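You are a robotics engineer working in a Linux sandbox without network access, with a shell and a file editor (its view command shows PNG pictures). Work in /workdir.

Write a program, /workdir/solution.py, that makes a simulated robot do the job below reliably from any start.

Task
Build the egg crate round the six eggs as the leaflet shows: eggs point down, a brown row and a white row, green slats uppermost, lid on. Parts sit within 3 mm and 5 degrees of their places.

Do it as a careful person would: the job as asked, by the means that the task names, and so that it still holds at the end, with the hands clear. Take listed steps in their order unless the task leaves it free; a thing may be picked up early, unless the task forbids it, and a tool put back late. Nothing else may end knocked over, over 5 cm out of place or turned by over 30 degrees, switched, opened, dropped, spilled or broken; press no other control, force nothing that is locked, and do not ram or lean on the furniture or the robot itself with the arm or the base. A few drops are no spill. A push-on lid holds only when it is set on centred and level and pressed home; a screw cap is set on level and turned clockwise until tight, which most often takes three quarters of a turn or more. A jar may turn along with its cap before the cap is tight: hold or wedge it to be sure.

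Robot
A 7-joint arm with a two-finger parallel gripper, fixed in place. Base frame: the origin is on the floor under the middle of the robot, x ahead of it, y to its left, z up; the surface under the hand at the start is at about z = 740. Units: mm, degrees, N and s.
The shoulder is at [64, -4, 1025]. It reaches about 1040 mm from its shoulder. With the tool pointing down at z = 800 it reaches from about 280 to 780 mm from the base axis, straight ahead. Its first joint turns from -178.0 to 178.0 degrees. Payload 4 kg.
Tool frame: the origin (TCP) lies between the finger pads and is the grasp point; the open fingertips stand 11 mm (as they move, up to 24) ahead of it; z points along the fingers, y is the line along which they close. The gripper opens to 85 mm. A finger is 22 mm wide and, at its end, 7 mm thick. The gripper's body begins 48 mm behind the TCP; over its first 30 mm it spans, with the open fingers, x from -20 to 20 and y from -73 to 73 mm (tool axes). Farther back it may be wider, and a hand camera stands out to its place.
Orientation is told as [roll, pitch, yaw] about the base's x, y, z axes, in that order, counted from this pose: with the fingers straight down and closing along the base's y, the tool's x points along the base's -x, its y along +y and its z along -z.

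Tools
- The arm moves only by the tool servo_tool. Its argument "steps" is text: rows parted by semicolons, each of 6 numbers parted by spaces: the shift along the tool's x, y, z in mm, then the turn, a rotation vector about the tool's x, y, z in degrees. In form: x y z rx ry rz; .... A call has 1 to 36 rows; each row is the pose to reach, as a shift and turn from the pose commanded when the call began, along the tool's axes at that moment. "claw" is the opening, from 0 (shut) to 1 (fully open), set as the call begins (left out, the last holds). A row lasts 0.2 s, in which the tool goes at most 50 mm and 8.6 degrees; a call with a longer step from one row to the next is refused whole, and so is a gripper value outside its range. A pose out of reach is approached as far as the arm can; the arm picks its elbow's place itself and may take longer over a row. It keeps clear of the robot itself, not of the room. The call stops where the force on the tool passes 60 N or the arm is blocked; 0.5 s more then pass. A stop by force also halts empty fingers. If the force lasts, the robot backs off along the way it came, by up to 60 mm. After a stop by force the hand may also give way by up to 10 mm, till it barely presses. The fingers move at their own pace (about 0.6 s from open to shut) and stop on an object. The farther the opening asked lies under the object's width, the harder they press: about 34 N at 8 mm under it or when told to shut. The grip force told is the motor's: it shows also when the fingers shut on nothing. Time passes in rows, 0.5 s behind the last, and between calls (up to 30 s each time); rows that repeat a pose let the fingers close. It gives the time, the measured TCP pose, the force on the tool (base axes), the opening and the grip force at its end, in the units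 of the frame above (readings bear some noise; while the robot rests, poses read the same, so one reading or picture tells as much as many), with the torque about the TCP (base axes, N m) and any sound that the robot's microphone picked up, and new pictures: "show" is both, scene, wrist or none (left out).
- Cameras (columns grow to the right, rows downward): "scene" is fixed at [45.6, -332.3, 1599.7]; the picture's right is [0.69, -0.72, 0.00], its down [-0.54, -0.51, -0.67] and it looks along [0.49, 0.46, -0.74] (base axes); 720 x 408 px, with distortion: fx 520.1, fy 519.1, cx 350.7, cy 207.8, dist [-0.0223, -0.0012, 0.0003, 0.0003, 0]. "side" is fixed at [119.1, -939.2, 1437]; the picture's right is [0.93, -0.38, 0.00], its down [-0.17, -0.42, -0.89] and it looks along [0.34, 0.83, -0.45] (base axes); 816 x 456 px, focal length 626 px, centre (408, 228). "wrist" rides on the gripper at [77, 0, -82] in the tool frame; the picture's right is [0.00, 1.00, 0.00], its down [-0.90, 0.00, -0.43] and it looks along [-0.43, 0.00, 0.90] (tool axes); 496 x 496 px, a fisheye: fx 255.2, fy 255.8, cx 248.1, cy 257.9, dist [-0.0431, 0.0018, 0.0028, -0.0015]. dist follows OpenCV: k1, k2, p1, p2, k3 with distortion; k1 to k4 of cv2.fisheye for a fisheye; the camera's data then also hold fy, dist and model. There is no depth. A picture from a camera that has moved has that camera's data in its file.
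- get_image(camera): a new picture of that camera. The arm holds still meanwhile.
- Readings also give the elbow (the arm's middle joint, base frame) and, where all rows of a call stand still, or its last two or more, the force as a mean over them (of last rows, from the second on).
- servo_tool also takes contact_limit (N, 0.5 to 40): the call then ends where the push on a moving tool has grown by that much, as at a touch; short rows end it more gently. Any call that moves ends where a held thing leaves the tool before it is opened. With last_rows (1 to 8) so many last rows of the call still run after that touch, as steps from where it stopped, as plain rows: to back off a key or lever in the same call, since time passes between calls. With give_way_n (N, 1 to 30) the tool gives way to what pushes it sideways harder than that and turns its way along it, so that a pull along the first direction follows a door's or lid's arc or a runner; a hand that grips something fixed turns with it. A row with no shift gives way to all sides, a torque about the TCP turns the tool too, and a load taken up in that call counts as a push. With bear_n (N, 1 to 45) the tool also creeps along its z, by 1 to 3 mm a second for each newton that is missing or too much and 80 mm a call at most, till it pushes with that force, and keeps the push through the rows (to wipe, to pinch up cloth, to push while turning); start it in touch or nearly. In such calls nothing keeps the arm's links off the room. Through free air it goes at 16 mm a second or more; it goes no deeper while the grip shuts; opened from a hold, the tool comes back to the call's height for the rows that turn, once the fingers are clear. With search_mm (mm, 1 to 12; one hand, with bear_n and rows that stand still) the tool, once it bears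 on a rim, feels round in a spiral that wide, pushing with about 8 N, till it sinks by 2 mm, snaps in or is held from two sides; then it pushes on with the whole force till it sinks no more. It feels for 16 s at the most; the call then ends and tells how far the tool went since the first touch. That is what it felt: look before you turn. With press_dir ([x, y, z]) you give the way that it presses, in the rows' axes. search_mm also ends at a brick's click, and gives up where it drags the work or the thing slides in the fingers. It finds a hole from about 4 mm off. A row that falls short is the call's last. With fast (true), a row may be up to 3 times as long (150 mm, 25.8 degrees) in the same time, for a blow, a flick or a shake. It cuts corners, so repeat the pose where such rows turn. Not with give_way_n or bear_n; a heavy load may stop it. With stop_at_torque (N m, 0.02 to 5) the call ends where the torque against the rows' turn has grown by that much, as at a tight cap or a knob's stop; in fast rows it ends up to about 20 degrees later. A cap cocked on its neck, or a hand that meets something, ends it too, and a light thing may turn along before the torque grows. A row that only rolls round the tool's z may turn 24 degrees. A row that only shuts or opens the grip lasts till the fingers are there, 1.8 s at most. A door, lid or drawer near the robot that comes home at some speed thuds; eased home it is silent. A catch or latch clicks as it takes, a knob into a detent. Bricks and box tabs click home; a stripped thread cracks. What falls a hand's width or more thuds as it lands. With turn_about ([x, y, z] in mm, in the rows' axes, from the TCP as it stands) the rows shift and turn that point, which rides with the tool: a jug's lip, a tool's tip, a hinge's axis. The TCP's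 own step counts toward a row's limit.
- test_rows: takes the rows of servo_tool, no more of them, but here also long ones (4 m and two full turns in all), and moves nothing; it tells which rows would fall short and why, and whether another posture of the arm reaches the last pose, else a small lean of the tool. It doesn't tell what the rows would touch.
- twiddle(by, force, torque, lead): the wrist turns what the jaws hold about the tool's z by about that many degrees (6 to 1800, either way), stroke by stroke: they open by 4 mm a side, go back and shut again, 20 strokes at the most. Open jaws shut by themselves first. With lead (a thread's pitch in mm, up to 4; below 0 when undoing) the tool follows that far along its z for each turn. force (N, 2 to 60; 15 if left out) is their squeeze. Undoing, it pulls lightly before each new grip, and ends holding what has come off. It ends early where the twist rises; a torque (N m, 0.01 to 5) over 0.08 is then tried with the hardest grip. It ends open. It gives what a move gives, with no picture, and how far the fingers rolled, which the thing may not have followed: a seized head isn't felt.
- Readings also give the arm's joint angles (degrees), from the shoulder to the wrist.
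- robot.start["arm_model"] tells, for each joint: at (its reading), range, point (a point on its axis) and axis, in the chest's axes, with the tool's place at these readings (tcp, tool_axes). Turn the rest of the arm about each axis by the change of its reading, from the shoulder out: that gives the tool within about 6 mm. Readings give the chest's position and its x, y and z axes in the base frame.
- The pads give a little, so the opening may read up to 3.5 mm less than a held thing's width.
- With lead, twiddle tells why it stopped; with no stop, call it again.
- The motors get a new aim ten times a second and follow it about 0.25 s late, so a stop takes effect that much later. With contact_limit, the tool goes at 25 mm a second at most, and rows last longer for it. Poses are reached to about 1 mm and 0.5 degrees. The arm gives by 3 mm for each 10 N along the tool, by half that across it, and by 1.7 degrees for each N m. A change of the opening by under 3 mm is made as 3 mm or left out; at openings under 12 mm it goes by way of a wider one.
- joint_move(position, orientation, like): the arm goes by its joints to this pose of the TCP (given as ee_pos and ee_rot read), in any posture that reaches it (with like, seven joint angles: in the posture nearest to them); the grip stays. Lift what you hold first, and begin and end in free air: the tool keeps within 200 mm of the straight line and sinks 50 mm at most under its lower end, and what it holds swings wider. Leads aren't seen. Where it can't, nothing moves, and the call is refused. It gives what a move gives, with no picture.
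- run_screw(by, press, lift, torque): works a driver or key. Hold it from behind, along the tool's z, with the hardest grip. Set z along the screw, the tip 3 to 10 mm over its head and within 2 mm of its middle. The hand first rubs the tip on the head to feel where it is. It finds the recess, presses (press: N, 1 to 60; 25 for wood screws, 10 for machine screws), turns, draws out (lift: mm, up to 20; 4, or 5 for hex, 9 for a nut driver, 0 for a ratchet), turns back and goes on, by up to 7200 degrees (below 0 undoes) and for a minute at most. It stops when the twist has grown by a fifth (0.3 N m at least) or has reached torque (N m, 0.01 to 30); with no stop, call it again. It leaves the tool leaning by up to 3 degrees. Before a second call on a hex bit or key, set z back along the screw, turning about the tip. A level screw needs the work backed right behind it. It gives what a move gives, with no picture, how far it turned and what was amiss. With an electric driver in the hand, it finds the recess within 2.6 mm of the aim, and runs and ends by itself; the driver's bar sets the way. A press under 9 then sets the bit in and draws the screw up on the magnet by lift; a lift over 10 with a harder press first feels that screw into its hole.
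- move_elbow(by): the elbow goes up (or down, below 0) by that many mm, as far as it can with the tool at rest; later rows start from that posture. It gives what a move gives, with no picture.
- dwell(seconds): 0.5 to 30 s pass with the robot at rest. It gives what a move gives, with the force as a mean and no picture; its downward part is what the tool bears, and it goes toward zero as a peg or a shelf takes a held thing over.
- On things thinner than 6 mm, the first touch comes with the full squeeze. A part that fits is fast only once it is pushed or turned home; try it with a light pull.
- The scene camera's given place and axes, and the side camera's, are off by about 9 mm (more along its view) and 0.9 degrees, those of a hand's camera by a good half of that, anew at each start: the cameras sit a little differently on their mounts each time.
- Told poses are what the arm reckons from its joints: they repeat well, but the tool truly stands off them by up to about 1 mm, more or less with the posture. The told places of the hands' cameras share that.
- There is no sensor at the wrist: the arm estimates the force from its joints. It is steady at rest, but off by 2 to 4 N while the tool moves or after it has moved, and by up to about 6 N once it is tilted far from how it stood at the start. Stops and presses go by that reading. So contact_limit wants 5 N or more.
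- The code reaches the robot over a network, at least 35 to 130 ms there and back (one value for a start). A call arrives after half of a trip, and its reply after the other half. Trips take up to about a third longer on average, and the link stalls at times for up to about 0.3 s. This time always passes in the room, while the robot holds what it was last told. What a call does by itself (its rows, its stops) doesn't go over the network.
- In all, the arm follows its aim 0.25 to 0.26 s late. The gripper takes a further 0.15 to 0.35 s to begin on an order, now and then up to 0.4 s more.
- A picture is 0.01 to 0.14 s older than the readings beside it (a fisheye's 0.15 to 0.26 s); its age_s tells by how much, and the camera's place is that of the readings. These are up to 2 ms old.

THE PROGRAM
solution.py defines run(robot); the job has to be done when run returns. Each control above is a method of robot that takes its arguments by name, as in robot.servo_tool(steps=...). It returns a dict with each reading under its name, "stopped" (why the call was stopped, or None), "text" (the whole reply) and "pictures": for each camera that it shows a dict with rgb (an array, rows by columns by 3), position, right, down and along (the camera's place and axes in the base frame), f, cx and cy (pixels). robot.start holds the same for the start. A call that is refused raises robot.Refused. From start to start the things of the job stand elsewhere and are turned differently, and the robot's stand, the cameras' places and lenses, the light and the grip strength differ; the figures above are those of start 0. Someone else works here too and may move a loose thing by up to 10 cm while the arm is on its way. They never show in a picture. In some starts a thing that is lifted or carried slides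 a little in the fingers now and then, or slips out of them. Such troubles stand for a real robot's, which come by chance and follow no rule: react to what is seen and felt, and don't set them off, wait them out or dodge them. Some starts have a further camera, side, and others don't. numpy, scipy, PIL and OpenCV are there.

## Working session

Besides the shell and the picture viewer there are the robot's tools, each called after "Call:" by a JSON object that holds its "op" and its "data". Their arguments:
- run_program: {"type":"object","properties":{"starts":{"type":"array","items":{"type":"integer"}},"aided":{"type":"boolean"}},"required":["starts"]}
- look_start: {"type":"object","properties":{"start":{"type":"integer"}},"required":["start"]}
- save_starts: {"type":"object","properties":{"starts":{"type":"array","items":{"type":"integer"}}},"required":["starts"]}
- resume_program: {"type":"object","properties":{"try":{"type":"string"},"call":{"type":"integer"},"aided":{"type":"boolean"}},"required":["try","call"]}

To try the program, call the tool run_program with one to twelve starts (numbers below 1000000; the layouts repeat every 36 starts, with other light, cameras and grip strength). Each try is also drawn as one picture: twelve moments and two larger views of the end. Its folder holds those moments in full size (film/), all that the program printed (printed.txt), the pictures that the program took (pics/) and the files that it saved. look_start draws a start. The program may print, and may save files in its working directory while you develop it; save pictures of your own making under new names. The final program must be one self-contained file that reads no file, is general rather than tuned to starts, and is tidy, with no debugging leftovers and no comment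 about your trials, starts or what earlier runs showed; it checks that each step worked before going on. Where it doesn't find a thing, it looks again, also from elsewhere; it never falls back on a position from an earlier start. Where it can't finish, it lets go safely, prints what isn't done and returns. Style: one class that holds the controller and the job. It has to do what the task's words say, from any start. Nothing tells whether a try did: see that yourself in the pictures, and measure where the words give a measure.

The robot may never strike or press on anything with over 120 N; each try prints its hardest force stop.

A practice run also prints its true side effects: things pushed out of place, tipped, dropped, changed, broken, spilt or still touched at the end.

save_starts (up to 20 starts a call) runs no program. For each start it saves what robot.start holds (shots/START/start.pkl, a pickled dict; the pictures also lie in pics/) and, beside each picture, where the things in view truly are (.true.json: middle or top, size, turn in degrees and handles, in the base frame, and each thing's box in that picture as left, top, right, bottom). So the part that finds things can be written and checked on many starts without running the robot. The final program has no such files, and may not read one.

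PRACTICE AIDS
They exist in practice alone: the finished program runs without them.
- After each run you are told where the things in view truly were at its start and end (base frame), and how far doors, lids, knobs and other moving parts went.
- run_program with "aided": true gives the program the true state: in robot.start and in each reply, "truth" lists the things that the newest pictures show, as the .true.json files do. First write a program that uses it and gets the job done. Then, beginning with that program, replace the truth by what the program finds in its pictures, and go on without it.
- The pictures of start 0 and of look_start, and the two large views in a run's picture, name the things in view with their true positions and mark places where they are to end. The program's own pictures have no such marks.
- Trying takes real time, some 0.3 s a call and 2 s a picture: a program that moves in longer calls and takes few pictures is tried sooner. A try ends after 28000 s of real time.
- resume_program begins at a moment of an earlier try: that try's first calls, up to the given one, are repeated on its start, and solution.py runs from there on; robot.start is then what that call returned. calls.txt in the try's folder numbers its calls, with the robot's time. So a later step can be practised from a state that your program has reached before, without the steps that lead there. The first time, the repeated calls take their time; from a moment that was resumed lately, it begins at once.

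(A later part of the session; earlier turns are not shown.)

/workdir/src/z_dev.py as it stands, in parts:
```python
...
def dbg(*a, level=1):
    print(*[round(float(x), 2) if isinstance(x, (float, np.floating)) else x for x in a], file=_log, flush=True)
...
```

```bash
cd /workdir; cat > st.sh <<'E'
for d in runs/$1_start*; do echo "## ${d#runs/}"; grep -E 'TROUBLE|SOUND|FAILED|SLIDE|LATE' $d/dbg.txt | sed 's/; the commanded pose is now the measured one//' | cut -c1-${2:-130} | uniq -w 40; done
E
sh st.sh 013; grep -h -E 'pressed|on top' runs/013_start[025]/dbg.txt | cut -c1-420
```

```text
## 013_start0
TROUBLE brown egg the arm stopped in row 6: the held thing left the tool 214.2 [568.8, -116.4, 856.8]
TROUBLE short plain slat the arm stopped in row 5: the held thing left the tool 393.5 [547.7, 32.1, 824.3]
SLIDE lid (np.float64(-188.86017458402375), 12)
LATE [ 0.45 -0.23 11.78  0.08  0.18  0.16] time_s: 646.0 | ee_pos: [650.5, 242.3, 915.5] | ee_rot: [-0.1, 0.2, -87.7] | ft_force: 
TROUBLE lid the arm fell short 648.2 [650.5, 242.3, 915.3]
LATE [-0.04 -0.06 12.28  0.08  0.18  0.16] time_s: 649.4 | ee_pos: [650.7, 241.8, 945.0] | ee_rot: [-0.1, 0.2, -87.7] | ft_force: 
FAILED the arm fell short
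## 013_start1
LATE [-33.65  -0.06 -36.36  -0.1    0.26  -0.07] time_s: 328.0 | ee_pos: [761.6, -269.2, 875.8] | ee_rot: [0.1, 6.3, 159.1] | ft_f
TROUBLE white egg the arm fell short 330.2 [761.6, -269.2, 876.1]
LATE [-36.61  -0.66 -28.35  -0.31   0.76   0.03] time_s: 332.3 | ee_pos: [759.9, -267.9, 897.5] | ee_rot: [0.3, 6.8, 159.0] | ft_f
FAILED the arm fell short
## 013_start12
SLIDE long rack [-37.83  -3.62]
SLIDE lid (np.float64(-276.19831276528873), 12)
LATE [-0.17 -0.25  9.96 -0.02 -0.16 -0.  ] time_s: 665.0 | ee_pos: [632.7, 234.6, 918.4] | ee_rot: [0.0, -0.2, -82.6] | ft_force: 
TROUBLE lid the arm fell short 667.2 [632.7, 234.5, 918.1]
LATE [ 0.19 -0.11 10.25 -0.02 -0.16 -0.  ] time_s: 668.5 | ee_pos: [632.8, 235.0, 948.1] | ee_rot: [0.0, -0.2, -82.6] | ft_force: 
FAILED the arm fell short
## 013_start13
TROUBLE long plain slat the arm stopped in row 5: the held thing left the tool 356.1 [534.8, 465.0, 821.3]
TROUBLE short green slat the short green slat does not go down 588.7 [613.2, 155.3, 840.0]
SLIDE lid (np.float64(-261.64997568265176), 12)
LATE [-0.05 -0.51  9.08 -0.11  0.12  0.14] time_s: 665.5 | ee_pos: [619.9, 243.4, 918.7] | ee_rot: [0.1, 0.1, -90.3] | ft_force: [
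TROUBLE lid the arm fell short 667.6 [619.9, 243.3, 918.4]
LATE [ 0.04 -0.12  8.78 -0.11  0.12  0.14] time_s: 668.9 | ee_pos: [620.3, 243.5, 949.0] | ee_rot: [0.1, 0.1, -90.3] | ft_force: [
FAILED the arm fell short
## 013_start14
SLIDE lid (np.float64(-266.3402036822497), 12)
LATE [24.2  -0.06 -4.13 -0.02  2.24  0.54] time_s: 608.7 | ee_pos: [440.8, 712.0, 794.3] | ee_rot: [-0.8, 57.2, -148.1] | ft_force
TROUBLE lid the arm fell short 610.9 [440.8, 712.0, 794.3]
FAILED the arm stopped in row 3: the held thing left the tool
## 013_start2
TROUBLE long green slat the arm stopped in row 5: the held thing left the tool 494.7 [608.2, 457.0, 822.9]
TROUBLE short green slat the arm stopped in row 6: the held thing left the tool 567.4 [628.2, 38.5, 827.5]
SLIDE lid (np.float64(-256.1174475130507), 12)
LATE [ 0.36 -0.53 10.37 -0.01  0.04 -0.02] time_s: 699.7 | ee_pos: [652.6, 235.6, 916.9] | ee_rot: [0.0, 0.0, -97.6] | ft_force: [
TROUBLE lid the arm fell short 702.0 [652.7, 235.5, 916.6]
LATE [ 0.29 -0.22 10.47 -0.01  0.04 -0.02] time_s: 703.3 | ee_pos: [652.9, 235.5, 946.8] | ee_rot: [0.0, 0.0, -97.6] | ft_force: [
FAILED the arm fell short
## 013_start3
FAILED the frame is not to be seen
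## 013_start5
LATE [ 0.33  0.07  9.81  0.09 -0.21  0.01] time_s: 609.2 | ee_pos: [607.8, 231.7, 917.5] | ee_rot: [-0.1, -0.2, -96.8] | ft_force:
TROUBLE lid the arm fell short 611.4 [607.9, 231.6, 917.3]
LATE [ 0.32 -0.04  9.51  0.09 -0.21  0.01] time_s: 612.7 | ee_pos: [607.7, 231.7, 947.8] | ee_rot: [-0.1, -0.2, -96.8] | ft_force:
FAILED the arm fell short
## 013_start6
SLIDE lid (np.float64(-181.53647543973557), 12)
LATE [-0.2   0.26  9.77 -0.04 -0.03 -0.16] time_s: 666.2 | ee_pos: [665.9, 231.3, 917.9] | ee_rot: [0.0, 0.0, -99.5] | ft_force: [
TROUBLE lid the arm fell short 668.4 [665.8, 231.4, 917.7]
LATE [ 0.07 -0.11  9.97 -0.04 -0.03 -0.16] time_s: 669.8 | ee_pos: [665.6, 231.6, 947.7] | ee_rot: [0.0, 0.0, -99.5] | ft_force: [
FAILED the arm fell short
## 013_start7
SLIDE lid (np.float64(-182.6635483416203), 12)
LATE [-0.06 -0.27 10.07  0.19 -0.03 -0.07] time_s: 622.9 | ee_pos: [651.2, 241.8, 918.0] | ee_rot: [-0.2, 0.0, -100.3] | ft_force:
TROUBLE lid the arm fell short 625.1 [651.2, 241.7, 917.6]
LATE [ 0.63  0.1  10.37  0.19 -0.13 -0.07] time_s: 626.4 | ee_pos: [651.7, 242.4, 947.7] | ee_rot: [-0.2, -0.1, -100.3] | ft_force
FAILED the arm fell short
on top [-0.17  0.7  -7.24 -0.2   0.2   0.16] [-1.5, -1.3, 8.9]
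pressed [-0.08  0.9  -7.14 -0.5   0.2   0.16] [-6.8, -3.4, 25.0] time_s: 644.7 | ee_pos: [651.7, 241.8, 874.4] | ee_rot: [0.5, 0.2, -87.7] | ft_force: [-6.8, -3.4, 25.0] | mean force: [-6.65, -3.33, 23.62] | torque: [-0.03, 0.33, 0.16] | grip_width: 0.0 | grasp_force: 24.4 | joint angles: [28.4, 53.4, 15.7, 54.5, -13.2, 73.0, 77.3] | elbow: [361.0, 156.1, 1273.9] | joints allow a turn about the tool's z of: [270.0, -
on top [ 0.36 -0.13 -7.49 -0.1  -0.    0.05] [-2.5, -3.0, 9.9]
pressed [ 0.47 -0.04 -7.49 -0.4   0.1   0.05] [-6.4, -5.1, 24.8] time_s: 698.3 | ee_pos: [653.1, 235.6, 874.8] | ee_rot: [0.4, 0.1, -97.7] | ft_force: [-6.4, -5.1, 24.8] | mean force: [-6.15, -4.87, 23.75] | torque: [0.14, 0.29, 0.06] | grip_width: 0.0 | grasp_force: 21.8 | joint angles: [3.5, 62.7, -54.2, 52.8, 47.0, 81.9, 38.1] | elbow: [430.9, 15.0, 1221.9] | joints allow a turn about the tool's z of: [250.0, -140
on top [-0.14 -0.19 -7.81  0.   -0.1   0.12] [-4.4, -2.4, 11.8]
pressed [-0.    0.09 -7.71 -0.3  -0.    0.12] [-8.4, -4.5, 24.8] time_s: 607.8 | ee_pos: [607.8, 231.4, 875.0] | ee_rot: [0.3, 0.0, -96.9] | ft_force: [-8.4, -4.5, 24.8] | mean force: [-8.46, -4.53, 23.91] | torque: [-0.06, 0.16, 0.03] | grip_width: 0.0 | grasp_force: 21.9 | joint angles: [9.8, 50.2, -28.1, 66.4, 23.1, 68.5, 45.6] | elbow: [377.9, 48.9, 1295.9] | joints allow a turn about the tool's z of: [260.0, -15
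```

```bash
cd /workdir && ls && wc -l src/*.py && cat src/a_core.py
```

```text
base.py
build.sh
cal0.npy
cal0b.npy
cal1.py
cal2.py
cam.py
dev.py
m0.npy
mont.py
ov.py
pics
r1.py
r2.py
r3.py
r4.py
raw.py
runs
shots
solution.py
src
src_bak1
st.sh
start0
sub.py
t1.py
t10.py
t11.py
t2.py
t3.py
t4.py
t5.py
t6.py
t7.py
t8.py
t9.py
tab.py
v
x1.py
x2.py
  319 src/a_core.py
  122 src/b_models.py
  647 src/c_job.py
   31 src/z_dev.py
 1119 total
"""Builds the egg crate: dividers, eggs, plain slats, green slats, lid.

Everything is found with the hand camera, by fitting the edges of box models
to its pictures. Lengths are in mm, angles in degrees, poses are 4 x 4 matrices.
"""
from functools import lru_cache
from itertools import product
from types import SimpleNamespace as Record

import cv2
import numpy as np
from scipy.optimize import least_squares
from scipy.spatial.transform import Rotation

# ---------------------------------------------------------------- poses


def shift(x=0.0, y=0.0, z=0.0):
    pose = np.eye(4)
    pose[:3, 3] = x, y, z
    return pose


def turn(x=0.0, y=0.0, z=0.0):
    """The pose of a rotation vector."""
    pose = np.eye(4)
    pose[:3, :3] = cv2.Rodrigues(np.radians([float(x), float(y), float(z)]))[0]
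    return pose


def step_pose(six):
    return shift(*six[:3]) @ turn(*six[3:])


def step_between(a, b):
    """The shift and rotation vector, in a's axes, that lead from a to b."""
    d = inv(a) @ b
    return np.r_[d[:3, 3], Rotation.from_matrix(d[:3, :3]).as_rotvec(degrees=True)]


def inv(pose):
    out = np.eye(4)
    out[:3, :3] = pose[:3, :3].T
    out[:3, 3] = -pose[:3, :3].T @ pose[:3, 3]
    return out


def carry(pose, points):
    return np.asarray(points, float) @ pose[:3, :3].T + pose[:3, 3]


def heading(pose):
    return np.degrees(np.arctan2(pose[1, 0], pose[0, 0]))


def wrap(angle, period=360.0):
    return (angle + period / 2) % period - period / 2


def norm(vectors):
    return np.linalg.norm(vectors, axis=-1)


# ---------------------------------------------------------------- models

# How the top of a box looks against what lies beside it; BLANK has no edges.
BLANK, ANY, LIGHT, DARK, GREEN, SHELL = range(6)


def mirrored(rows, axes=(0, 1)):
    """Boxes (x0, x1, y0, y1, z0, z1, tone) together with their mirror images."""
    rows = [list(row) for row in rows]
    for axis in axes:
        i = 2 * axis
        rows += [r[:i] + [-r[i + 1], -r[i]] + r[i + 2:] for r in rows if r[i] != -r[i + 1]]
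    return rows


def make_model(rows, rings=(), spacing=4.0):
    """Points on the outer edges of a set of boxes and on rings (x, y, z, radius, tone).

    Each point has its tangent, the level direction away from the face that it
    bounds (out) and that face's tone. A ring bounds a hole, or with a negative
    radius a disc.
    """
    rows = np.array(rows, float).reshape(-1, 7)
    low, high = rows[:, 0:6:2], rows[:, 1:6:2]
    axes = np.eye(3)
    found = []
    for lo, hi, tone in zip(low, high, rows[:, 6]):
        for a, s, t in product(range(3), (-1, 1), (-1, 1)):
            b, c = ((1, 2), (0, 2), (0, 1))[a]
            length = hi[a] - lo[a]
            if tone == BLANK or length < 3:
                continue
            n = max(2, round(length / spacing))
            p = np.tile(lo, (n, 1))
            p[:, a] += length * (np.arange(n) + 0.5) / n
            p[:, b], p[:, c] = (lo, hi)[s > 0][b], (lo, hi)[t > 0][c]
            for i, j in ((1, 1), (1, -1), (-1, 1)):
                probe = (p + 0.2 * (i * s * axes[b] + j * t * axes[c]))[:, None]
                p = p[~((probe > low - 0.01) & (probe < high + 0.01)).all(2).any(1)]
            top = c == 2 and t > 0
            found += [np.r_[q, axes[a], s * axes[b], t * axes[c], tone if top else ANY, top] for q in p]
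    for x, y, z, radius, tone in rings:
        n = max(10, round(2 * np.pi * abs(radius) / spacing))
        for angle in 2 * np.pi * np.arange(n) / n:
            r = np.array([np.cos(angle), np.sin(angle), 0])
            found.append(np.r_[[x, y, z] + radius * r, -r[1], r[0], 0, -r, axes[2], tone, True])
    found = np.array(found).reshape(-1, 14)
    return Record(low=low, high=high, points=found[:, 0:3], tangent=found[:, 3:6], out=found[:, 6:9],
                  up=found[:, 9:12], tone=found[:, 12].astype(int), top=found[:, 13] > 0)


def some_edges(model, keep):
    return Record(**{k: v if k in ('low', 'high') else v[keep] for k, v in vars(model).items()})


def unsigned(model):
    """The model for a background that may be lighter or darker."""
    return Record(**{**vars(model), 'tone': np.where(model.tone == SHELL, SHELL, ANY)})


def joined(members):
    """One model made of several (model, pose), which are turned by right angles only."""
    moved = []
    for model, pose in members:
        corners = carry(pose, model.low), carry(pose, model.high)
        axes = {name: getattr(model, name) @ pose[:3, :3].T for name in ('tangent', 'out', 'up')}
        moved.append({**vars(model), **axes, 'points': carry(pose, model.points),
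                      'low': np.minimum(*corners), 'high': np.maximum(*corners)})
    return Record(**{name: np.concatenate([m[name] for m in moved]) for name in moved[0]})


def bulk(model):
    """The box round a model."""
    return Record(low=model.low.min(0, keepdims=True), high=model.high.max(0, keepdims=True))


def hidden(points, eye, solids):
    """Which points are hidden from the eye by the solids, given as (model, pose)."""
    out = np.zeros(len(points), bool)
    for model, pose in solids:
        back = inv(pose)
        start = carry(back, points)[:, None]
        ray = carry(back, eye) - start + 1e-9
        a, b = (model.low - start) / ray, (model.high - start) / ray
        enter, leave = np.minimum(a, b).max(2), np.maximum(a, b).min(2)
        out |= ((enter < leave) & (leave > 0) & (enter < 1)).any(1)
    return out


# ---------------------------------------------------------------- pictures


def project(view, points):
    """Pixels of points given in the fisheye camera's axes."""
    r = np.hypot(points[..., 0], points[..., 1]) + 1e-9
    t = np.arctan2(r, points[..., 2])
    k, s = view.dist, t * t
    bent = t * (1 + s * (k[0] + s * (k[1] + s * (k[2] + s * k[3]))))
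    return points[..., :2] * (bent / r)[..., None] * view.focal + view.centre


def sample(image, pixels):
    return cv2.remap(image, pixels.astype(np.float32), None, cv2.INTER_LINEAR)


def in_picture(view, pixels, margin=6):
    height, width = view.image.shape[:2]
    return norm(pixels - [width / 2, height / 2]) < min(height, width) / 2 - margin


def contrast(change, mean, tone):
    """The strength of an edge, from the colour change toward a face of this tone and the mean colour."""
    level = mean.mean(-1) + 15
    light = change.mean(-1) / level
    share = change / (mean + 15)
    green = share[..., 1] - share[..., 0]
    either = np.sqrt(light ** 2 + green ** 2)
    if tone == GREEN:
        return np.maximum(1.5 * green, 0.3 * either * (light > 0))
    if tone == SHELL:
        return np.sqrt((0.5 * light) ** 2 + (3 * green) ** 2 + (share[..., 2] - share[..., 1]) ** 2)
    return either if tone == ANY else either * ((light > 0) == (tone == LIGHT))


def edge_tracks(view, model, in_camera, solids, reach):
    """For the model's visible edge points, the edge strength along a short track across the edge."""
    points = carry(in_camera, model.points)
    pixels = project(view, points)
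    along = project(view, carry(in_camera, model.points + 0.1 * model.tangent)) - pixels
    scale = norm(along)
    along /= scale[:, None] + 1e-9
    across = along[:, ::-1] * [1, -1]
    outward = project(view, carry(in_camera, model.points + 0.1 * model.out)) - pixels
    across *= np.where((across * outward).sum(1) > 0, -1, 1)[:, None]
    lifted = carry(in_camera, model.points + 0.15 * (model.out + model.up))
    keep = in_picture(view, pixels, reach + 3) & (scale > 0.03 * view.focal[0] / norm(points))
    keep[keep] = ~hidden(lifted[keep], np.zeros(3), [(model, in_camera)] + solids)
    index = np.flatnonzero(keep)
    offsets = np.arange(-reach - 1, reach + 1.1, 0.5)
    strength = np.zeros((len(index), len(offsets) - 2))
    if len(index):
        track = pixels[index, None] + offsets[:, None] * across[index, None]
        colour = sum(sample(view.image, track + s * along[index, None]) for s in (-1, 0, 1)) / 3
        change, mean = colour[:, 2:] - colour[:, :-2], (colour[:, 2:] + colour[:, :-2]) / 2
        mean = (mean + mean.mean(1, keepdims=True)) / 2
        for tone in set(model.tone[index]):
            rows = model.tone[index] == tone
            strength[rows] = contrast(change[rows], mean[rows], tone)
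    return Record(view=view, index=index, points=model.points[index], pixels=pixels[index],
                  across=across[index], offsets=offsets[1:-1], strength=strength)


def best_edges(tracks, spread):
    """For each track the offset of the likeliest edge, and how much it is to be trusted."""
    s = tracks.strength
    mid, left, right = s[:, 1:-1], s[:, :-2], s[:, 2:]
    offsets = tracks.offsets[1:-1]
    peak = (mid >= left) & (mid > right)
    merit = peak * np.tanh(mid / 0.25) * np.exp(-0.5 * (offsets / spread) ** 2)
    rows, best = np.arange(len(s)), merit.argmax(1)
    a, b, c = left[rows, best], mid[rows, best], right[rows, best]
    offset = offsets[best] + 0.25 * (a - c) / np.minimum(a - 2 * b + c, -1e-9) * peak[rows, best]
    return offset, np.clip((b - 0.025) / 0.08, 0, 1) * peak[rows, best]


def fit(scene, looseness, spreads=(3, 2, 1.5, 1, 1)):
    """Fits numbers so that model edges lie on picture edges.

    scene(numbers) lists (view, model, pose in the camera, solids in the camera);
    looseness says how far each number may be expected to lie from zero. Returns
    the numbers, their standard errors and, for each entry of the scene, the
    share of its visible edge points that found an edge and their count.
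    """
    looseness = np.array(looseness, float)
    numbers = np.zeros(len(looseness))
    for spread in spreads:
        tracks = [edge_tracks(*entry, reach=int(2 * spread + 1)) for entry in scene(numbers)]
        edges = [best_edges(t, spread) for t in tracks]
        target, trust = (np.concatenate(column) for column in zip(*edges))

        def offsets(x):
            return np.concatenate([((project(t.view, carry(entry[2], t.points)) - t.pixels) * t.across).sum(1)
                                   for t, entry in zip(tracks, scene(x))])

        slope = np.array([offsets(numbers + 0.01 * e) / 0.01 for e in np.eye(len(numbers))]).T
        change = np.zeros(len(numbers))
        for scale in (1.0, 0.6, 0.4, 0.4):
            weight = trust / (1 + ((target - slope @ change) / (scale * spread)) ** 2) ** 2
            normal = (slope.T * weight) @ slope + np.diag(looseness ** -2)
            change = np.linalg.solve(normal, (slope.T * weight) @ target - numbers / looseness ** 2)
        numbers = numbers + change
    hits = np.split(trust * (np.abs(target - slope @ change) < 0.8), np.cumsum([len(t.index) for t in tracks])[:-1])
    return Record(numbers=numbers, errors=np.sqrt(np.diag(np.linalg.inv(normal))),
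                  shares=[h.sum() / max(len(h), 1) for h in hits], counts=[len(h) for h in hits])


def search(shots, model, guess, span, yaws, cell):
    """Slides and turns a level model over the table; returns its best pose and that pose's score.

    shots lists (view, camera pose, solids that hide the table in it). The
    pictures are laid flat at each height at which the model has top edges.
    """
    top = np.flatnonzero(model.top)
    model = some_edges(model, top[::max(1, len(top) // 300)])
    half = int(span / cell) + 1
    margin = int(norm(model.points[:, :2]).max() / cell) + 2
    line = np.arange(-half - margin, half + margin + 1) * cell
    grid = np.stack(np.meshgrid(guess[0, 3] + line, guess[1, 3] + line, [0.0], indexing='ij'), -1)[:, :, 0]
    layers, maps = {}, {}

    def layer(height):
        if height not in layers:
            layers[height] = []
            points = grid + [0, 0, guess[2, 3] + height]
            for view, camera, solids in shots:
                local = carry(inv(camera), points)
                pixels = project(view, local)
                flat = cv2.GaussianBlur(sample(view.image, pixels), (0, 0), 0.6)
                coarse = points[::4, ::4]
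                free = ~hidden(coarse.reshape(-1, 3), camera[:3, 3], solids).reshape(coarse.shape[:2])
                free = np.kron(free, np.ones((4, 4), bool))[:len(line), :len(line)]
                weight = (in_picture(view, pixels) & free) * (norm(local) / 300) ** -4
                layers[height].append((flat, np.gradient(flat, axis=(0, 1)), weight.astype(np.float32)))
        return layers[height]

    def evidence(height, sector, tone):
        if (height, sector, tone) not in maps:
            angle = sector * np.pi / 8
            total, weights = 0, 1e-6
            for flat, (dx, dy), weight in layer(height):
                change = -np.float32(np.cos(angle)) * dx - np.float32(np.sin(angle)) * dy
                sideways = np.float32(np.sin(angle)) * dx - np.float32(np.cos(angle)) * dy
                strength = contrast(change, flat, tone) - 0.7 * contrast(sideways, flat, ANY)
                total = total + weight * np.tanh(np.maximum(strength, 0) / 0.12)
                weights = weights + weight
            mean = (total / weights).astype(np.float32)
            maps[height, sector, tone] = mean - cv2.blur(mean, (15, 15))
        return maps[height, sector, tone]

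    best = (-np.inf, guess)
    size = 2 * half + 1
    for yaw in yaws:
        spin = turn(z=heading(guess) + yaw)
        cells = np.rint(carry(spin, model.points)[:, :2] / cell).astype(int) + margin
        out = carry(spin, model.out)
        sectors = np.rint(np.arctan2(out[:, 1], out[:, 0]) * 8 / np.pi).astype(int) % 16
        score = np.zeros((size, size), np.float32)
        for (i, j), height, sector, tone in zip(cells, model.points[:, 2], sectors, model.tone):
            score += evidence(height, sector, tone)[i:i + size, j:j + size]
        i, j = np.unravel_index(score.argmax(), score.shape)
        if score[i, j] / len(cells) > best[0]:
            place = guess[:3, 3] + [(i - half) * cell, (j - half) * cell, 0]
            best = (score[i, j] / len(cells), shift(*place) @ spin)
    return best[1], best[0]
```

```bash
cd /workdir && cat src/b_models.py && cat src/z_dev.py && cat build.sh st.sh
```

```text
# ---------------------------------------------------------------- the kit
# Each thing's origin lies in the middle of its underside, x along its length.

TABLE = 740.0
GROOVE, FLOOR, LID_SEAT, POST_TOP, PEG_TOP = 6.0, 18.0, 78.5, 79.7, 93.0
CELLS = [(x, y) for y in (-28, 28) for x in (-56, 0, 56)]
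PEGS = [(x, y) for x in (-90.5, 90.5) for y in (-62.5, 62.5)]
NESTS = [(x, y) for x in (-76, 0, 76) for y in (-38, 38)]
RACK_FLOOR, RACK_PITCH = 8.0, 44.0
EGG_FOOT, EGG_RADIUS, EGG_WAIST, EGG_HEIGHT = 8.0, 21.5, 33.0, 56.5
SLAT_HEIGHT, HANDLE_TOP = 30.0, 26.0
ACROSS = turn(z=-90)

FRAME = make_model(mirrored([
    (-98, 98, -70, 70, 0, GROOVE, ANY),
    (-98, 98, 56, 70, GROOVE, FLOOR, LIGHT), (84, 98, -56, 56, GROOVE, FLOOR, LIGHT),
    (-25.7, 25.7, 2.3, 56, GROOVE, FLOOR, LIGHT), (30.3, 84, 2.3, 56, GROOVE, FLOOR, LIGHT),
    (83, 98, 55, 70, FLOOR, POST_TOP, ANY), (78, 83, 63.5, 70, FLOOR, POST_TOP, ANY),
    (91.5, 98, 50, 55, FLOOR, POST_TOP, ANY), (78, 84.5, 50, 55, FLOOR, POST_TOP, ANY),
    (78, 83, 55, 56.5, FLOOR, POST_TOP, ANY), (87.5, 93.5, 59.5, 65.5, POST_TOP, PEG_TOP, BLANK),
]), [(x, y, FLOOR, 15, LIGHT) for x, y in CELLS])

LID = make_model([(-102, 102, -74, 74, 0, 8, ANY), (-45, 45, -8, 8, 8, HANDLE_TOP, GREEN)],
                 [(x, y, 8, 3.2, LIGHT) for x, y in PEGS])

TRAY = make_model([(-106, 106, -66, 66, 0, 12, ANY)])

EGG = make_model([(-22, 22, -12, 12, 14, 48, BLANK), (-12, 12, -22, 22, 14, 48, BLANK),
                  (-18, 18, -18, 18, 10, 50, BLANK), (-11, 11, -11, 11, 0, 57, BLANK)],
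                 [(0, 0, EGG_WAIST, -EGG_RADIUS, SHELL)])

LONG_DIVIDER = make_model(mirrored([(-83, 83, -2, 2, 0, 14, LIGHT), (-25.5, 25.5, -2, 2, 14, 28, LIGHT),
                                    (30.5, 83, -2, 2, 14, 28, LIGHT)]), spacing=2)

CROSS_DIVIDER = make_model(mirrored([(-55, 55, -2, 2, 14, 28, LIGHT), (2.5, 55, -2, 2, 0, 14, LIGHT)]), spacing=2)


def slat_model(length, tone):
    ear = length / 2 - 15
    return make_model(mirrored([(-ear, ear, -3, 3, 4, 26, tone), (ear, length / 2, -3, 3, 0, SLAT_HEIGHT, tone)]),
                      spacing=2)


def rack_model(length, slots):
    """A rack; its origin lies under the first slot, and the others follow along y."""
    half, end = length / 2, RACK_PITCH * (slots - 1) + 14
    return make_model(mirrored([(-half, half, -14, end, 0, RACK_FLOOR, DARK), (half, half + 2, -14, end, 0, 21, BLANK),
                                (half + 2, half + 8.3, -14, end, 0, 20.4, DARK)], (0,)))


def rack_slot(number):
    return shift(0, RACK_PITCH * number, RACK_FLOOR)


def egg_outline(eye):
    """The outline of an upright egg, seen from an eye given in the egg's axes."""
    a = np.radians(np.linspace(-80, 80, 65))
    r = EGG_RADIUS * np.cos(a)
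    z = EGG_WAIST + np.sin(a) * np.where(a > 0, EGG_HEIGHT - EGG_WAIST, EGG_WAIST)
    around = np.radians(np.arange(0, 360, 6))[:, None]
    radial = np.stack([np.cos(around), np.sin(around), 0 * around], -1)
    points = r[:, None] * radial + z[:, None] * [0, 0, 1]
    normals = np.gradient(z)[:, None] * radial - np.gradient(r)[:, None] * [0, 0, 1]
    normals /= norm(normals)[..., None]
    grazing = np.abs((normals * (eye - points)).sum(-1)).argmin(1)
    points, normals = (v[np.arange(len(around)), grazing] for v in (points, normals))
    tangent = np.cross(normals, eye - points)
    low = np.array([(-19, -7, 28), (-7, -19, 28), (-14, -14, 26), (-11, -11, 15), (-6, -6, 5)], float)
    high = np.array([(19, 7, 38), (7, 19, 38), (14, 14, 39), (11, 11, 47), (6, 6, 53)], float)
    return Record(low=low, high=high, points=points, tangent=tangent / norm(tangent)[:, None], out=normals,
                  up=0 * normals, tone=np.full(len(points), SHELL), top=np.ones(len(points), bool))


# ---------------------------------------------------------------- the robot

DOWN = np.diag([-1.0, 1.0, -1.0, 1.0])
SHOULDER = np.array([60.0, 0.0, 1025.0])
WRIST_TO_TCP = 309.0
FULL_OPENING = 85.0
REACH = 724.0  # from the shoulder to the wrist, with the elbow still a little bent
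TRAVEL_HEIGHT = 150.0


def tip_length(opening):
    """How far the fingertips stand ahead of the TCP."""
    return np.sqrt(57.15 ** 2 - (opening / 2 - 5.2) ** 2) - 33.15


@lru_cache(None)
def hand_model(opening):
    """The fingers, the gripper's body and the camera, in the tool's axes."""
    w, tip = opening / 2, tip_length(opening)
    return make_model(mirrored([
        (-11.5, 11.5, w, w + 8, tip - 40, tip + 0.5, ANY), (-14.5, 14.5, w, w + 15, tip - 50, tip - 9, ANY),
        (-20, 20, 0, w + 30, -50, tip - 42, ANY), (-20, 20, 0, 64 + w / 4, -80, -36, ANY),
        (-40, 40, -45, 45, -160, -80, ANY), (40, 100, -25, 25, -160, -100, ANY)], (1,)), spacing=8)


def stretch(tool):
    """The distance from the shoulder to the wrist, with the tool at this pose."""
    return norm(carry(tool, [0, 0, -WRIST_TO_TCP]) - SHOULDER)


def within_reach(tool):
    """The pose, drawn toward the robot as far as is needed to reach it."""
    return shift(*turn(z=bearing(tool))[:3, 0] * min(REACH - stretch(tool), 0)) @ tool


def tool_yaw(tool):
    return np.degrees(np.arctan2(-tool[0, 1], tool[1, 1]))


def bearing(tool):
    x, y, _ = carry(tool, [0, 0, -WRIST_TO_TCP]) - SHOULDER
    return np.degrees(np.arctan2(y, x))


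def grip_pose(along, height, lean, opening):
    """The tool in a thing's axes, with its fingertips at this place; it leans toward the thing's +x."""
    return shift(along, 0, height) @ DOWN @ turn(y=lean) @ shift(z=-tip_length(opening))




import pickle as _pk, os as _os
np.set_printoptions(suppress=True, linewidth=200, precision=2)
_log = open('dbg.txt', 'w'); _n = [0, 0, 0]
def dbg(*a, level=1):
    print(*[round(float(x), 2) if isinstance(x, (float, np.floating)) else x for x in a], file=_log, flush=True)
def dbg_call(job):
    _n[2] += 1
    r = job.reply
    if r['stopped']: dbg('STOPPED', r['stopped'], r['ee_pos'], r['ft_force'], r['grip_width'], 't', r['time_s'])
    for l in r['text'].split('\n'):
        if 'sound' in l or 'hear' in l or 'microphone' in l: dbg('SOUND', l, 't', r['time_s'])
def dbg_view(job, view, reply):
    _n[0] += 1; view.n = _n[0]; view.rgb = reply['pictures']['wrist']['rgb']
    tr = reply.get('truth')
    if tr and job.held is not None:
        m = job.held.model; c = carry(job.where(job.held, view.tool), [0, 0, m.high[:, 2].max() / 2])
        t = min(tr, key=lambda t: norm(np.array(t.get('centre', [0, 0, 0])) - c))
        dbg('  TRUTH', t['name'], 'off', (np.array(t['centre']) - c) @ job.where(job.held, view.tool)[:3, :3], 'tilt', t.get('tilt'), 'w', job.reply['grip_width'], 't', job.reply['time_s'])
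def dbg_fit(job, thing, view, model, pose, solids, r):
    _n[1] += 1
    dbg('  fit', _n[1], 'view', view.n, thing.name, r.numbers, 'share %.2f/%d' % (r.shares[0], r.counts[0]))
    v = Record(**{k: x for k, x in vars(view).items() if k not in ('image', 'rgb')})
    if not _os.path.exists('view%04d.png' % view.n): cv2.imwrite('view%04d.png' % view.n, view.rgb[..., ::-1])
    _pk.dump((thing.name, v, model, pose, [(Record(low=m.low, high=m.high), p) for m, p in solids], job.mount), open('fit%04d.pkl' % _n[1], 'wb'))
def dbg_after(job, thing):
    for cam in ('scene',):
        r = job.robot.get_image(camera=cam)
        for t in r.get('truth') or []:
            if t['name'].split()[-1] == thing.name.split()[-1]: dbg('   after', t['name'], t['centre'], t.get('yaw'), t.get('tilt'))
cd /workdir; cat src/a_core.py src/b_models.py src/c_job.py src/z_dev.py $1 > solution.py; python3 -m pyflakes solution.py 2>/dev/null; python3 -c "import ast;ast.parse(open('solution.py').read())"
for d in runs/$1_start*; do echo "## ${d#runs/}"; grep -E 'TROUBLE|SOUND|FAILED|SLIDE|LATE' $d/dbg.txt | sed 's/; the commanded pose is now the measured one//' | cut -c1-${2:-130} | uniq -w 40; done
```

```bash
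cd /workdir && sed -n 1,330p src/c_job.py
```

```text
# How far each of x, y, z, roll, pitch and yaw may be expected to be off in a fit.
STANDING, IN_HAND = (4, 4, 0.5, 0.1, 0.1, 2), (1, 0.5, 0.3, 0.2, 0.2, 0.3)
SLID = (3, 0.5, 3, 0.3, 2, 0.5)
WIDE, NARROW = (6, 4, 3, 2, 1.5, 1, 1), (3, 2, 1.5, 1, 1)


class EggCrate:
    """The controller and the job. A step that has not worked raises RuntimeError."""

    def __init__(self, robot):
        self.robot = robot
        self.reply = robot.start
        self.aim = self.tool()
        self.told_mount = inv(self.aim) @ self.told_camera(robot.start['pictures']['wrist'])
        self.mount = self.told_mount
        self.table = TABLE
        self.views = []
        self.things = []
        self.held = None
        self.frame = self.add('frame', FRAME, signed=True, yaw=-90, swing=90)
        self.lid = self.add('lid', LID, yaw=-135, swing=90, width=16, place=shift(z=LID_SEAT))
        self.tray = self.add('egg tray', TRAY, signed=True, yaw=0, swing=90)
        self.eggs = [self.add('egg', EGG, self.tray, shift(x, y, EGG_FOOT), width=2 * EGG_RADIUS) for x, y in NESTS]
        self.long_rack, long_parts = self.add_rack('long', 165, [shift(y=60), shift(y=-60)])
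        self.short_rack, short_parts = self.add_rack('short', 109, [shift(x) @ ACROSS for x in (-88, 88)])
        self.dividers = [self.add('long divider', LONG_DIVIDER, self.long_rack, rack_slot(4), width=4, top=28, rim=FLOOR,
                                  place=shift(z=GROOVE), along=0, steepest=25, gap=0)]
        self.dividers += [self.add('cross divider', CROSS_DIVIDER, self.short_rack, rack_slot(slot), width=4, top=28,
                                   rim=GROOVE + 14, place=shift(x, 0, GROOVE) @ ACROSS, along=22, steepest=15, gap=0)
                          for slot, x in ((4, -28), (5, 28))]
        self.slats = long_parts[:2] + short_parts[:2] + long_parts[2:] + short_parts[2:]

    # ------------------------------------------------------------ what is where

    def add(self, name, model, parent=None, pose=None, signed=False, **facts):
        """A thing; its pose counts from the hand if it is held, else from its parent or from the world."""
        self.things.append(Record(name=name, model=model, parent=parent, pose=pose, home=(parent, pose), signed=signed,
                                  **facts))
        return self.things[-1]

    def add_rack(self, size, length, sides):
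        """A rack and its four slats. Plain ones are let go with a gap under them, so that the fingers miss the eggs."""
        long = size == 'long'
        rack = self.add(f'{size} rack', rack_model(length, 5 if long else 6), signed=True, yaw=-90, swing=60)
        layers = ('plain', LIGHT, FLOOR, 23 if long else 9), ('green', GREEN, FLOOR + SLAT_HEIGHT, 0)
        return rack, [self.add(f'{size} {colour} slat', slat_model(length, tone), rack, rack_slot(slot), width=6, top=26,
                               rim=POST_TOP, place=shift(z=height) @ side, along=0, steepest=40 if long else 15, gap=gap)
                      for slot, ((colour, tone, height, gap), side) in enumerate(product(layers, sides))]

    def where(self, thing, tool=None):
        """A thing's pose in the world, or None if it has not been found."""
        if thing is self.held:
            return (self.tool() if tool is None else tool) @ thing.pose
        if thing.parent is None or thing.parent.pose is None:
            return None if thing.parent else thing.pose
        return self.where(thing.parent) @ thing.pose

    def put(self, thing, pose, tool=None):
        """Notes where a thing is in the world."""
        thing.pose = thing.pose @ inv(self.where(thing, tool)) @ pose

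    def members(self, thing):
        """The thing and, for a rack or the tray, all that still stands in it."""
        return [thing] + [t for t in self.things if t.parent is thing and thing is not self.frame]

    def shape(self, thing, eye=None):
        """The model of a thing and its members; given an eye, with the eggs' outlines as seen from there."""
        members = [(t.model, np.eye(4) if t is thing else t.pose) for t in self.members(thing)]
        return joined([(egg_outline(carry(inv(pose), eye)) if model is EGG and eye is not None else model, pose)
                       for model, pose in members])

    def solids(self, view, thing):
        """All that may hide a thing in a view."""
        own = [id(t) for t in self.members(thing)]
        others = [(t.model, self.where(t, view.tool)) for t in self.things if id(t) not in own]
        return [(view.hand, view.tool)] + [solid for solid in others if solid[1] is not None]

    def level(self, pose, height=0.0):
        """The pose, set level at this height over the table."""
        return shift(pose[0, 3], pose[1, 3], self.table + height) @ turn(z=heading(pose))

    # ------------------------------------------------------------ moving

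    def tool(self):
        """The measured pose of the tool."""
        pose = shift(*self.reply['ee_pos'])
        pose[:3, :3] = Rotation.from_euler('xyz', self.reply['ee_rot'], degrees=True).as_matrix()
        return pose @ DOWN

    def send(self, poses, **options):
        """Runs through the poses, one row each. Returns whether it stopped at a touch."""
        while poses:
            rows = []
            for pose in poses[:36]:
                rows.append(np.round(step_between(self.aim, pose), 1))
                if norm(rows[-1][3:]) > 150:
                    break
            poses = poses[len(rows):]
            steps = '; '.join(' '.join(f'{value:.1f}' for value in row) for row in rows)
            self.reply = self.robot.servo_tool(steps=steps, **options)
            self.aim = self.aim @ step_pose(rows[-1])
            dbg_call(self)
            if self.reply['stopped']:
                self.aim = self.tool()
                if 'as much as was asked' in self.reply['stopped']:
                    return True
                raise RuntimeError(f'the arm {self.reply["stopped"]}')
            if self.held and self.reply['grip_width'] < self.held_width - 2.5:
                raise RuntimeError('the held thing left the tool')
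        return False

    def move(self, *goals, pace=45.0, **options):
        """Goes through the goals in free air, along straight lines, easing in and out."""
        poses, roll = [self.aim], self.reply['joint angles'][6]
        for goal in goals:
            start = poses[-1]
            swing = wrap(tool_yaw(goal) - tool_yaw(start))
            roll += swing - (bearing(goal) - bearing(start))
            swing, roll = swing + wrap(roll) - roll, wrap(roll)
            facing = shift(*-start[:3, 3]) @ start
            tilt = step_between(turn(z=swing) @ facing, goal)[3:]
            way = goal[:3, 3] - start[:3, 3]
            count = int(np.ceil(np.pi / 2 * max(norm(way) / pace, np.hypot(swing, norm(tilt)) / 7.5, 0.1)))
            poses += [shift(*start[:3, 3] + s * way) @ turn(z=s * swing) @ facing @ turn(*s * tilt)
                      for s in (1 - np.cos(np.pi * np.arange(1, count + 1) / count)) / 2]
        self.send(poses[1:] + poses[-1:], **options)
        if norm(step_between(self.aim, self.tool())) > 2.5:
            dbg('LATE', step_between(self.aim, self.tool()), self.reply['text'][:600].replace('\n', ' | '))
            self.send([self.aim] * 8)
        miss = step_between(self.aim, self.tool())
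        dbg('move', self.aim[:3, 3], round(tool_yaw(self.aim)), 'err', miss, 'st %.0f' % stretch(self.aim), 't', self.reply['time_s'])
        if norm(miss) > 4:
            raise RuntimeError('the arm fell short')
        self.aim = self.aim @ step_pose(0.15 * miss)

    def travel(self, goal, **options):
        """Goes up, across above everything, and down to the goal."""
        if norm(step_between(self.aim, goal)) < 20:
            return self.move(goal, **options)
        lifted = [within_reach(shift(z=self.table + TRAVEL_HEIGHT - pose[2, 3]) @ pose)
                  for pose in (self.aim, goal) if pose[2, 3] < self.table + TRAVEL_HEIGHT - 3]
        self.move(*lifted, goal, **options)

    def creep(self, goal, row=2.5, **options):
        """Goes straight to the goal in short rows. Returns whether it stopped at a touch."""
        step = step_between(self.aim, goal)
        count = int(np.ceil(max(norm(step[:3]) / row, norm(step[3:]) / 3, 1)))
        return self.send([self.aim @ step_pose(step * i / count) for i in range(1, count + 1)] + [goal], **options)

    def grip(self, opening):
        """Sets the fingers; returns their width."""
        self.send([self.aim], claw=opening / FULL_OPENING)
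        return self.reply['grip_width']

    def seize(self, thing, width, opening=0):
        """Shuts the fingers on a thing of this width."""
        found = self.grip(opening)
        dbg('gripped', thing.name, found, self.reply['grasp_force'], step_between(self.aim, self.tool()))
        if not width - 3.5 < found < width + 1.5 or self.reply['grasp_force'] < 2:
            self.grip(width + 10)
            raise RuntimeError(f'the fingers missed the {thing.name}')
        thing.pose, thing.parent, self.held = inv(self.tool()) @ self.where(thing), None, thing
        self.held_width = found

    def release(self, opening, parent=None):
        thing, pose = self.held, self.where(self.held)
        thing.pose, thing.parent, self.held = inv(parent.pose) @ pose if parent else pose, parent, None
        self.grip(opening)

    # ------------------------------------------------------------ seeing

    @staticmethod
    def told_camera(picture):
        pose = shift(*picture['position'])
        axes = np.array([picture['right'], picture['down'], picture['along']], float).T
        pose[:3, :3] = Rotation.from_matrix(axes).as_matrix()
        return pose

    def look(self):
        """A picture from the hand camera, with the tool's pose."""
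        reply = self.robot.get_image(camera='wrist')
        picture = reply['pictures']['wrist']
        tool = self.told_camera(picture) @ inv(self.told_mount)
        tool[:3, 3] = self.reply['ee_pos']
        view = Record(image=cv2.GaussianBlur(picture['rgb'].astype(np.float32), (0, 0), 0.6), tool=tool,
                      hand=hand_model(round(self.reply['grip_width'])), dist=np.array(picture['dist']),
                      focal=np.array([picture['f'], picture['fy']]), centre=np.array([picture['cx'], picture['cy']]))
        dbg_view(self, view, reply)
        return view

    def viewpoint(self, target, distance, yaw, lean):
        """The tool pose from which the camera looks at a point from this far."""
        tool = turn(z=yaw) @ DOWN @ turn(y=lean)
        return shift(*(target - carry(tool @ self.mount, [0, 0, distance]))) @ tool

    def watch(self, thing, distance):
        """Takes a picture of a thing from above, leaning toward the robot as far as reach demands."""
        middle = carry(self.where(thing), self.shape(thing).points).mean(0)
        yaw = bearing(shift(*middle))
        target = middle - 0.25 * distance * turn(z=yaw)[:3, 0]
        poses = [self.viewpoint(target, distance, yaw - 180, lean) for lean in range(20, 60, 5)]
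        self.travel(within_reach(next((pose for pose in poses if stretch(pose) < REACH - 20), poses[-1])))
        return self.look()

    def measure(self, thing, view, looseness, guess=None, spreads=NARROW):
        """Fits a thing to a view; returns its pose and how well it fits. Nothing is noted."""
        camera = inv(view.tool @ self.mount)
        start = self.where(thing, view.tool) if guess is None else guess
        pivot = shift(*inv(thing.pose)[:3, 3]) if thing is self.held else np.eye(4)
        solids = [(model, camera @ pose) for model, pose in self.solids(view, thing)]
        model = self.shape(thing, inv(camera @ start)[:3, 3])
        model = model if thing.signed else unsigned(model)

        def moved(numbers):
            return start @ pivot @ step_pose(numbers) @ inv(pivot)

        result = fit(lambda x: [(view, model, camera @ moved(x), solids)], looseness, spreads)
        dbg_fit(self, thing, view, model, camera @ moved(result.numbers), solids, result)
        return Record(pose=moved(result.numbers), change=result.numbers, share=result.shares[0], count=result.counts[0])

    def sweep(self, thing, views, guess, span, swing, cell):
        """Searches the table round a guess for a thing, leaving out where the others stand."""
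        taken = [(bulk(self.shape(t)), t.pose) for t in self.things
                 if t.signed and t is not thing and t.pose is not None]
        shots = [(v, v.tool @ self.mount, [(v.hand, v.tool)] + taken) for v in views]
        model = self.shape(thing)
        step = np.degrees(1.5 * cell / norm(model.points[:, :2]).max())
        count = int(swing / step)
        pose, score = search(shots, model, self.level(guess), span, step * np.arange(-count, count + 1), cell)
        dbg('sweep', thing.name, pose[:3, 3], heading(pose), score)
        return pose

    def refit(self, thing, view, looseness=STANDING, spreads=NARROW):
        """Finds a thing that stands on the table in a view. Returns how far off it was, or None."""
        found = self.measure(thing, view, looseness, spreads=spreads)
        if found.share < 0.55:
            other = self.measure(thing, view, looseness, self.sweep(thing, [view], thing.pose, 130, 35, 2.0), WIDE)
            found = max(found, other, key=lambda f: f.share * (f.count > 40))
        if found.share < 0.4 or found.count < 40:
            return None
        off = norm(carry(found.pose, thing.model.points) - carry(thing.pose, thing.model.points)).max()
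        thing.pose = self.level(found.pose, found.pose[2, 3] - self.table)
        return off

    def overview(self, x):
        ys = sorted((560, 230, -100), key=lambda y: abs(y - self.aim[1, 3] - 300 * np.sign(self.aim[1, 3] - 230)))
        self.views = []
        for y in ys:
            self.travel(within_reach(shift(x, y, self.table + 257) @ turn(z=-180) @ DOWN @ turn(y=20)))
            self.views.append(self.look())

    def find(self, thing, looseness=STANDING):
        """Searches the whole table for a thing and makes sure of it from close by."""
        for x in (None, 560, 400):
            if x:
                self.overview(x)
            thing.pose = self.sweep(thing, self.views, shift(620, 280) @ turn(z=thing.yaw), 560, thing.swing, 4.0)
            if self.refit(thing, self.watch(thing, 270), looseness, WIDE) is not None:
                return
        thing.pose = None
        raise RuntimeError(f'the {thing.name} is not to be seen')

    def hover(self, thing, pose, **options):
        """Goes to pose(), which depends on where a thing is, and follows the thing if it has been moved.

        Returns the picture from there.
        """
        for _ in range(5):
            self.travel(pose(), **options)
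            view = self.look()
            off = self.refit(thing, view)
            if off is not None and off < 5:
                return view
            if off is None and self.refit(thing, self.watch(thing, 300)) is None:
                self.find(thing)
        raise RuntimeError(f'the {thing.name} cannot be made out')

    def calibrate(self):
        """Finds where the camera really sits on the hand, from the frame as seen from several sides."""
        stands = [(-180, 25), (-180, 0), (-100, 30), (-90, 0), (-15, 0), (-15, -20)]
        corners = np.array([(x, y, z) for x, y in PEGS for z in (FLOOR, 50)])
        for _ in range(3):
            sights = []
            for yaw, lean in stands:
                self.travel(within_reach(self.viewpoint(carry(self.frame.pose, [0, 0, FLOOR]), 230, yaw, lean)))
                view = self.look()
                guess = self.sweep(self.frame, [view], self.frame.pose, 130, 35, 2.0)
                found = self.measure(self.frame, view, (8, 8, 15, 1.5, 1.5, 3), guess, WIDE)
                if found.share > 0.55:
                    self.frame.pose = self.level(found.pose)
                    sights.append((view.tool, inv(view.tool @ self.mount) @ found.pose))
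            stands.reverse()
            if len(sights) < 5:
                self.find(self.frame)
                continue

            def misses(x):
                frame = self.frame.pose @ shift(*x[6:9]) @ turn(z=x[9])
                return np.ravel([carry(tool @ self.mount @ step_pose(x[:6]) @ seen, corners) - carry(frame, corners)
                                 for tool, seen in sights])

            result = least_squares(misses, np.zeros(10))
            dbg('calib', result.x, 'rms', np.sqrt((result.fun.reshape(len(sights), -1) ** 2).mean(1)))
            if result.fun.std() < 0.45:
                self.mount = self.mount @ step_pose(result.x[:6])
                self.frame.pose = self.frame.pose @ shift(*result.x[6:9]) @ turn(z=result.x[9])
                self.table = self.frame.pose[2, 3]
                return
        raise RuntimeError('the pictures of the frame do not agree')

    def survey(self):
        self.grip(0)
        self.overview(476)
        self.find(self.frame, (8, 8, 15, 1.5, 1.5, 3))
        self.calibrate()
        for thing in (self.tray, self.short_rack, self.long_rack, self.lid):
            self.find(thing)

    def sort_eggs(self):
        """Gives the three brownest eggs the near row and the others the far one."""
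        for distance in (300, 350, 400, 270):
            view = self.watch(self.tray, distance)
            if self.refit(self.tray, view) is None:
                self.find(self.tray)
                continue
            camera = view.tool @ self.mount
            spots = np.array([carry(self.where(egg), [(x, y, EGG_WAIST + 10) for x in (-6, 0, 6) for y in (-6, 0, 6)])
                              for egg in self.eggs])
            if hidden(spots.reshape(-1, 3), camera[:3, 3], [(view.hand, view.tool)]).any():
                continue
```

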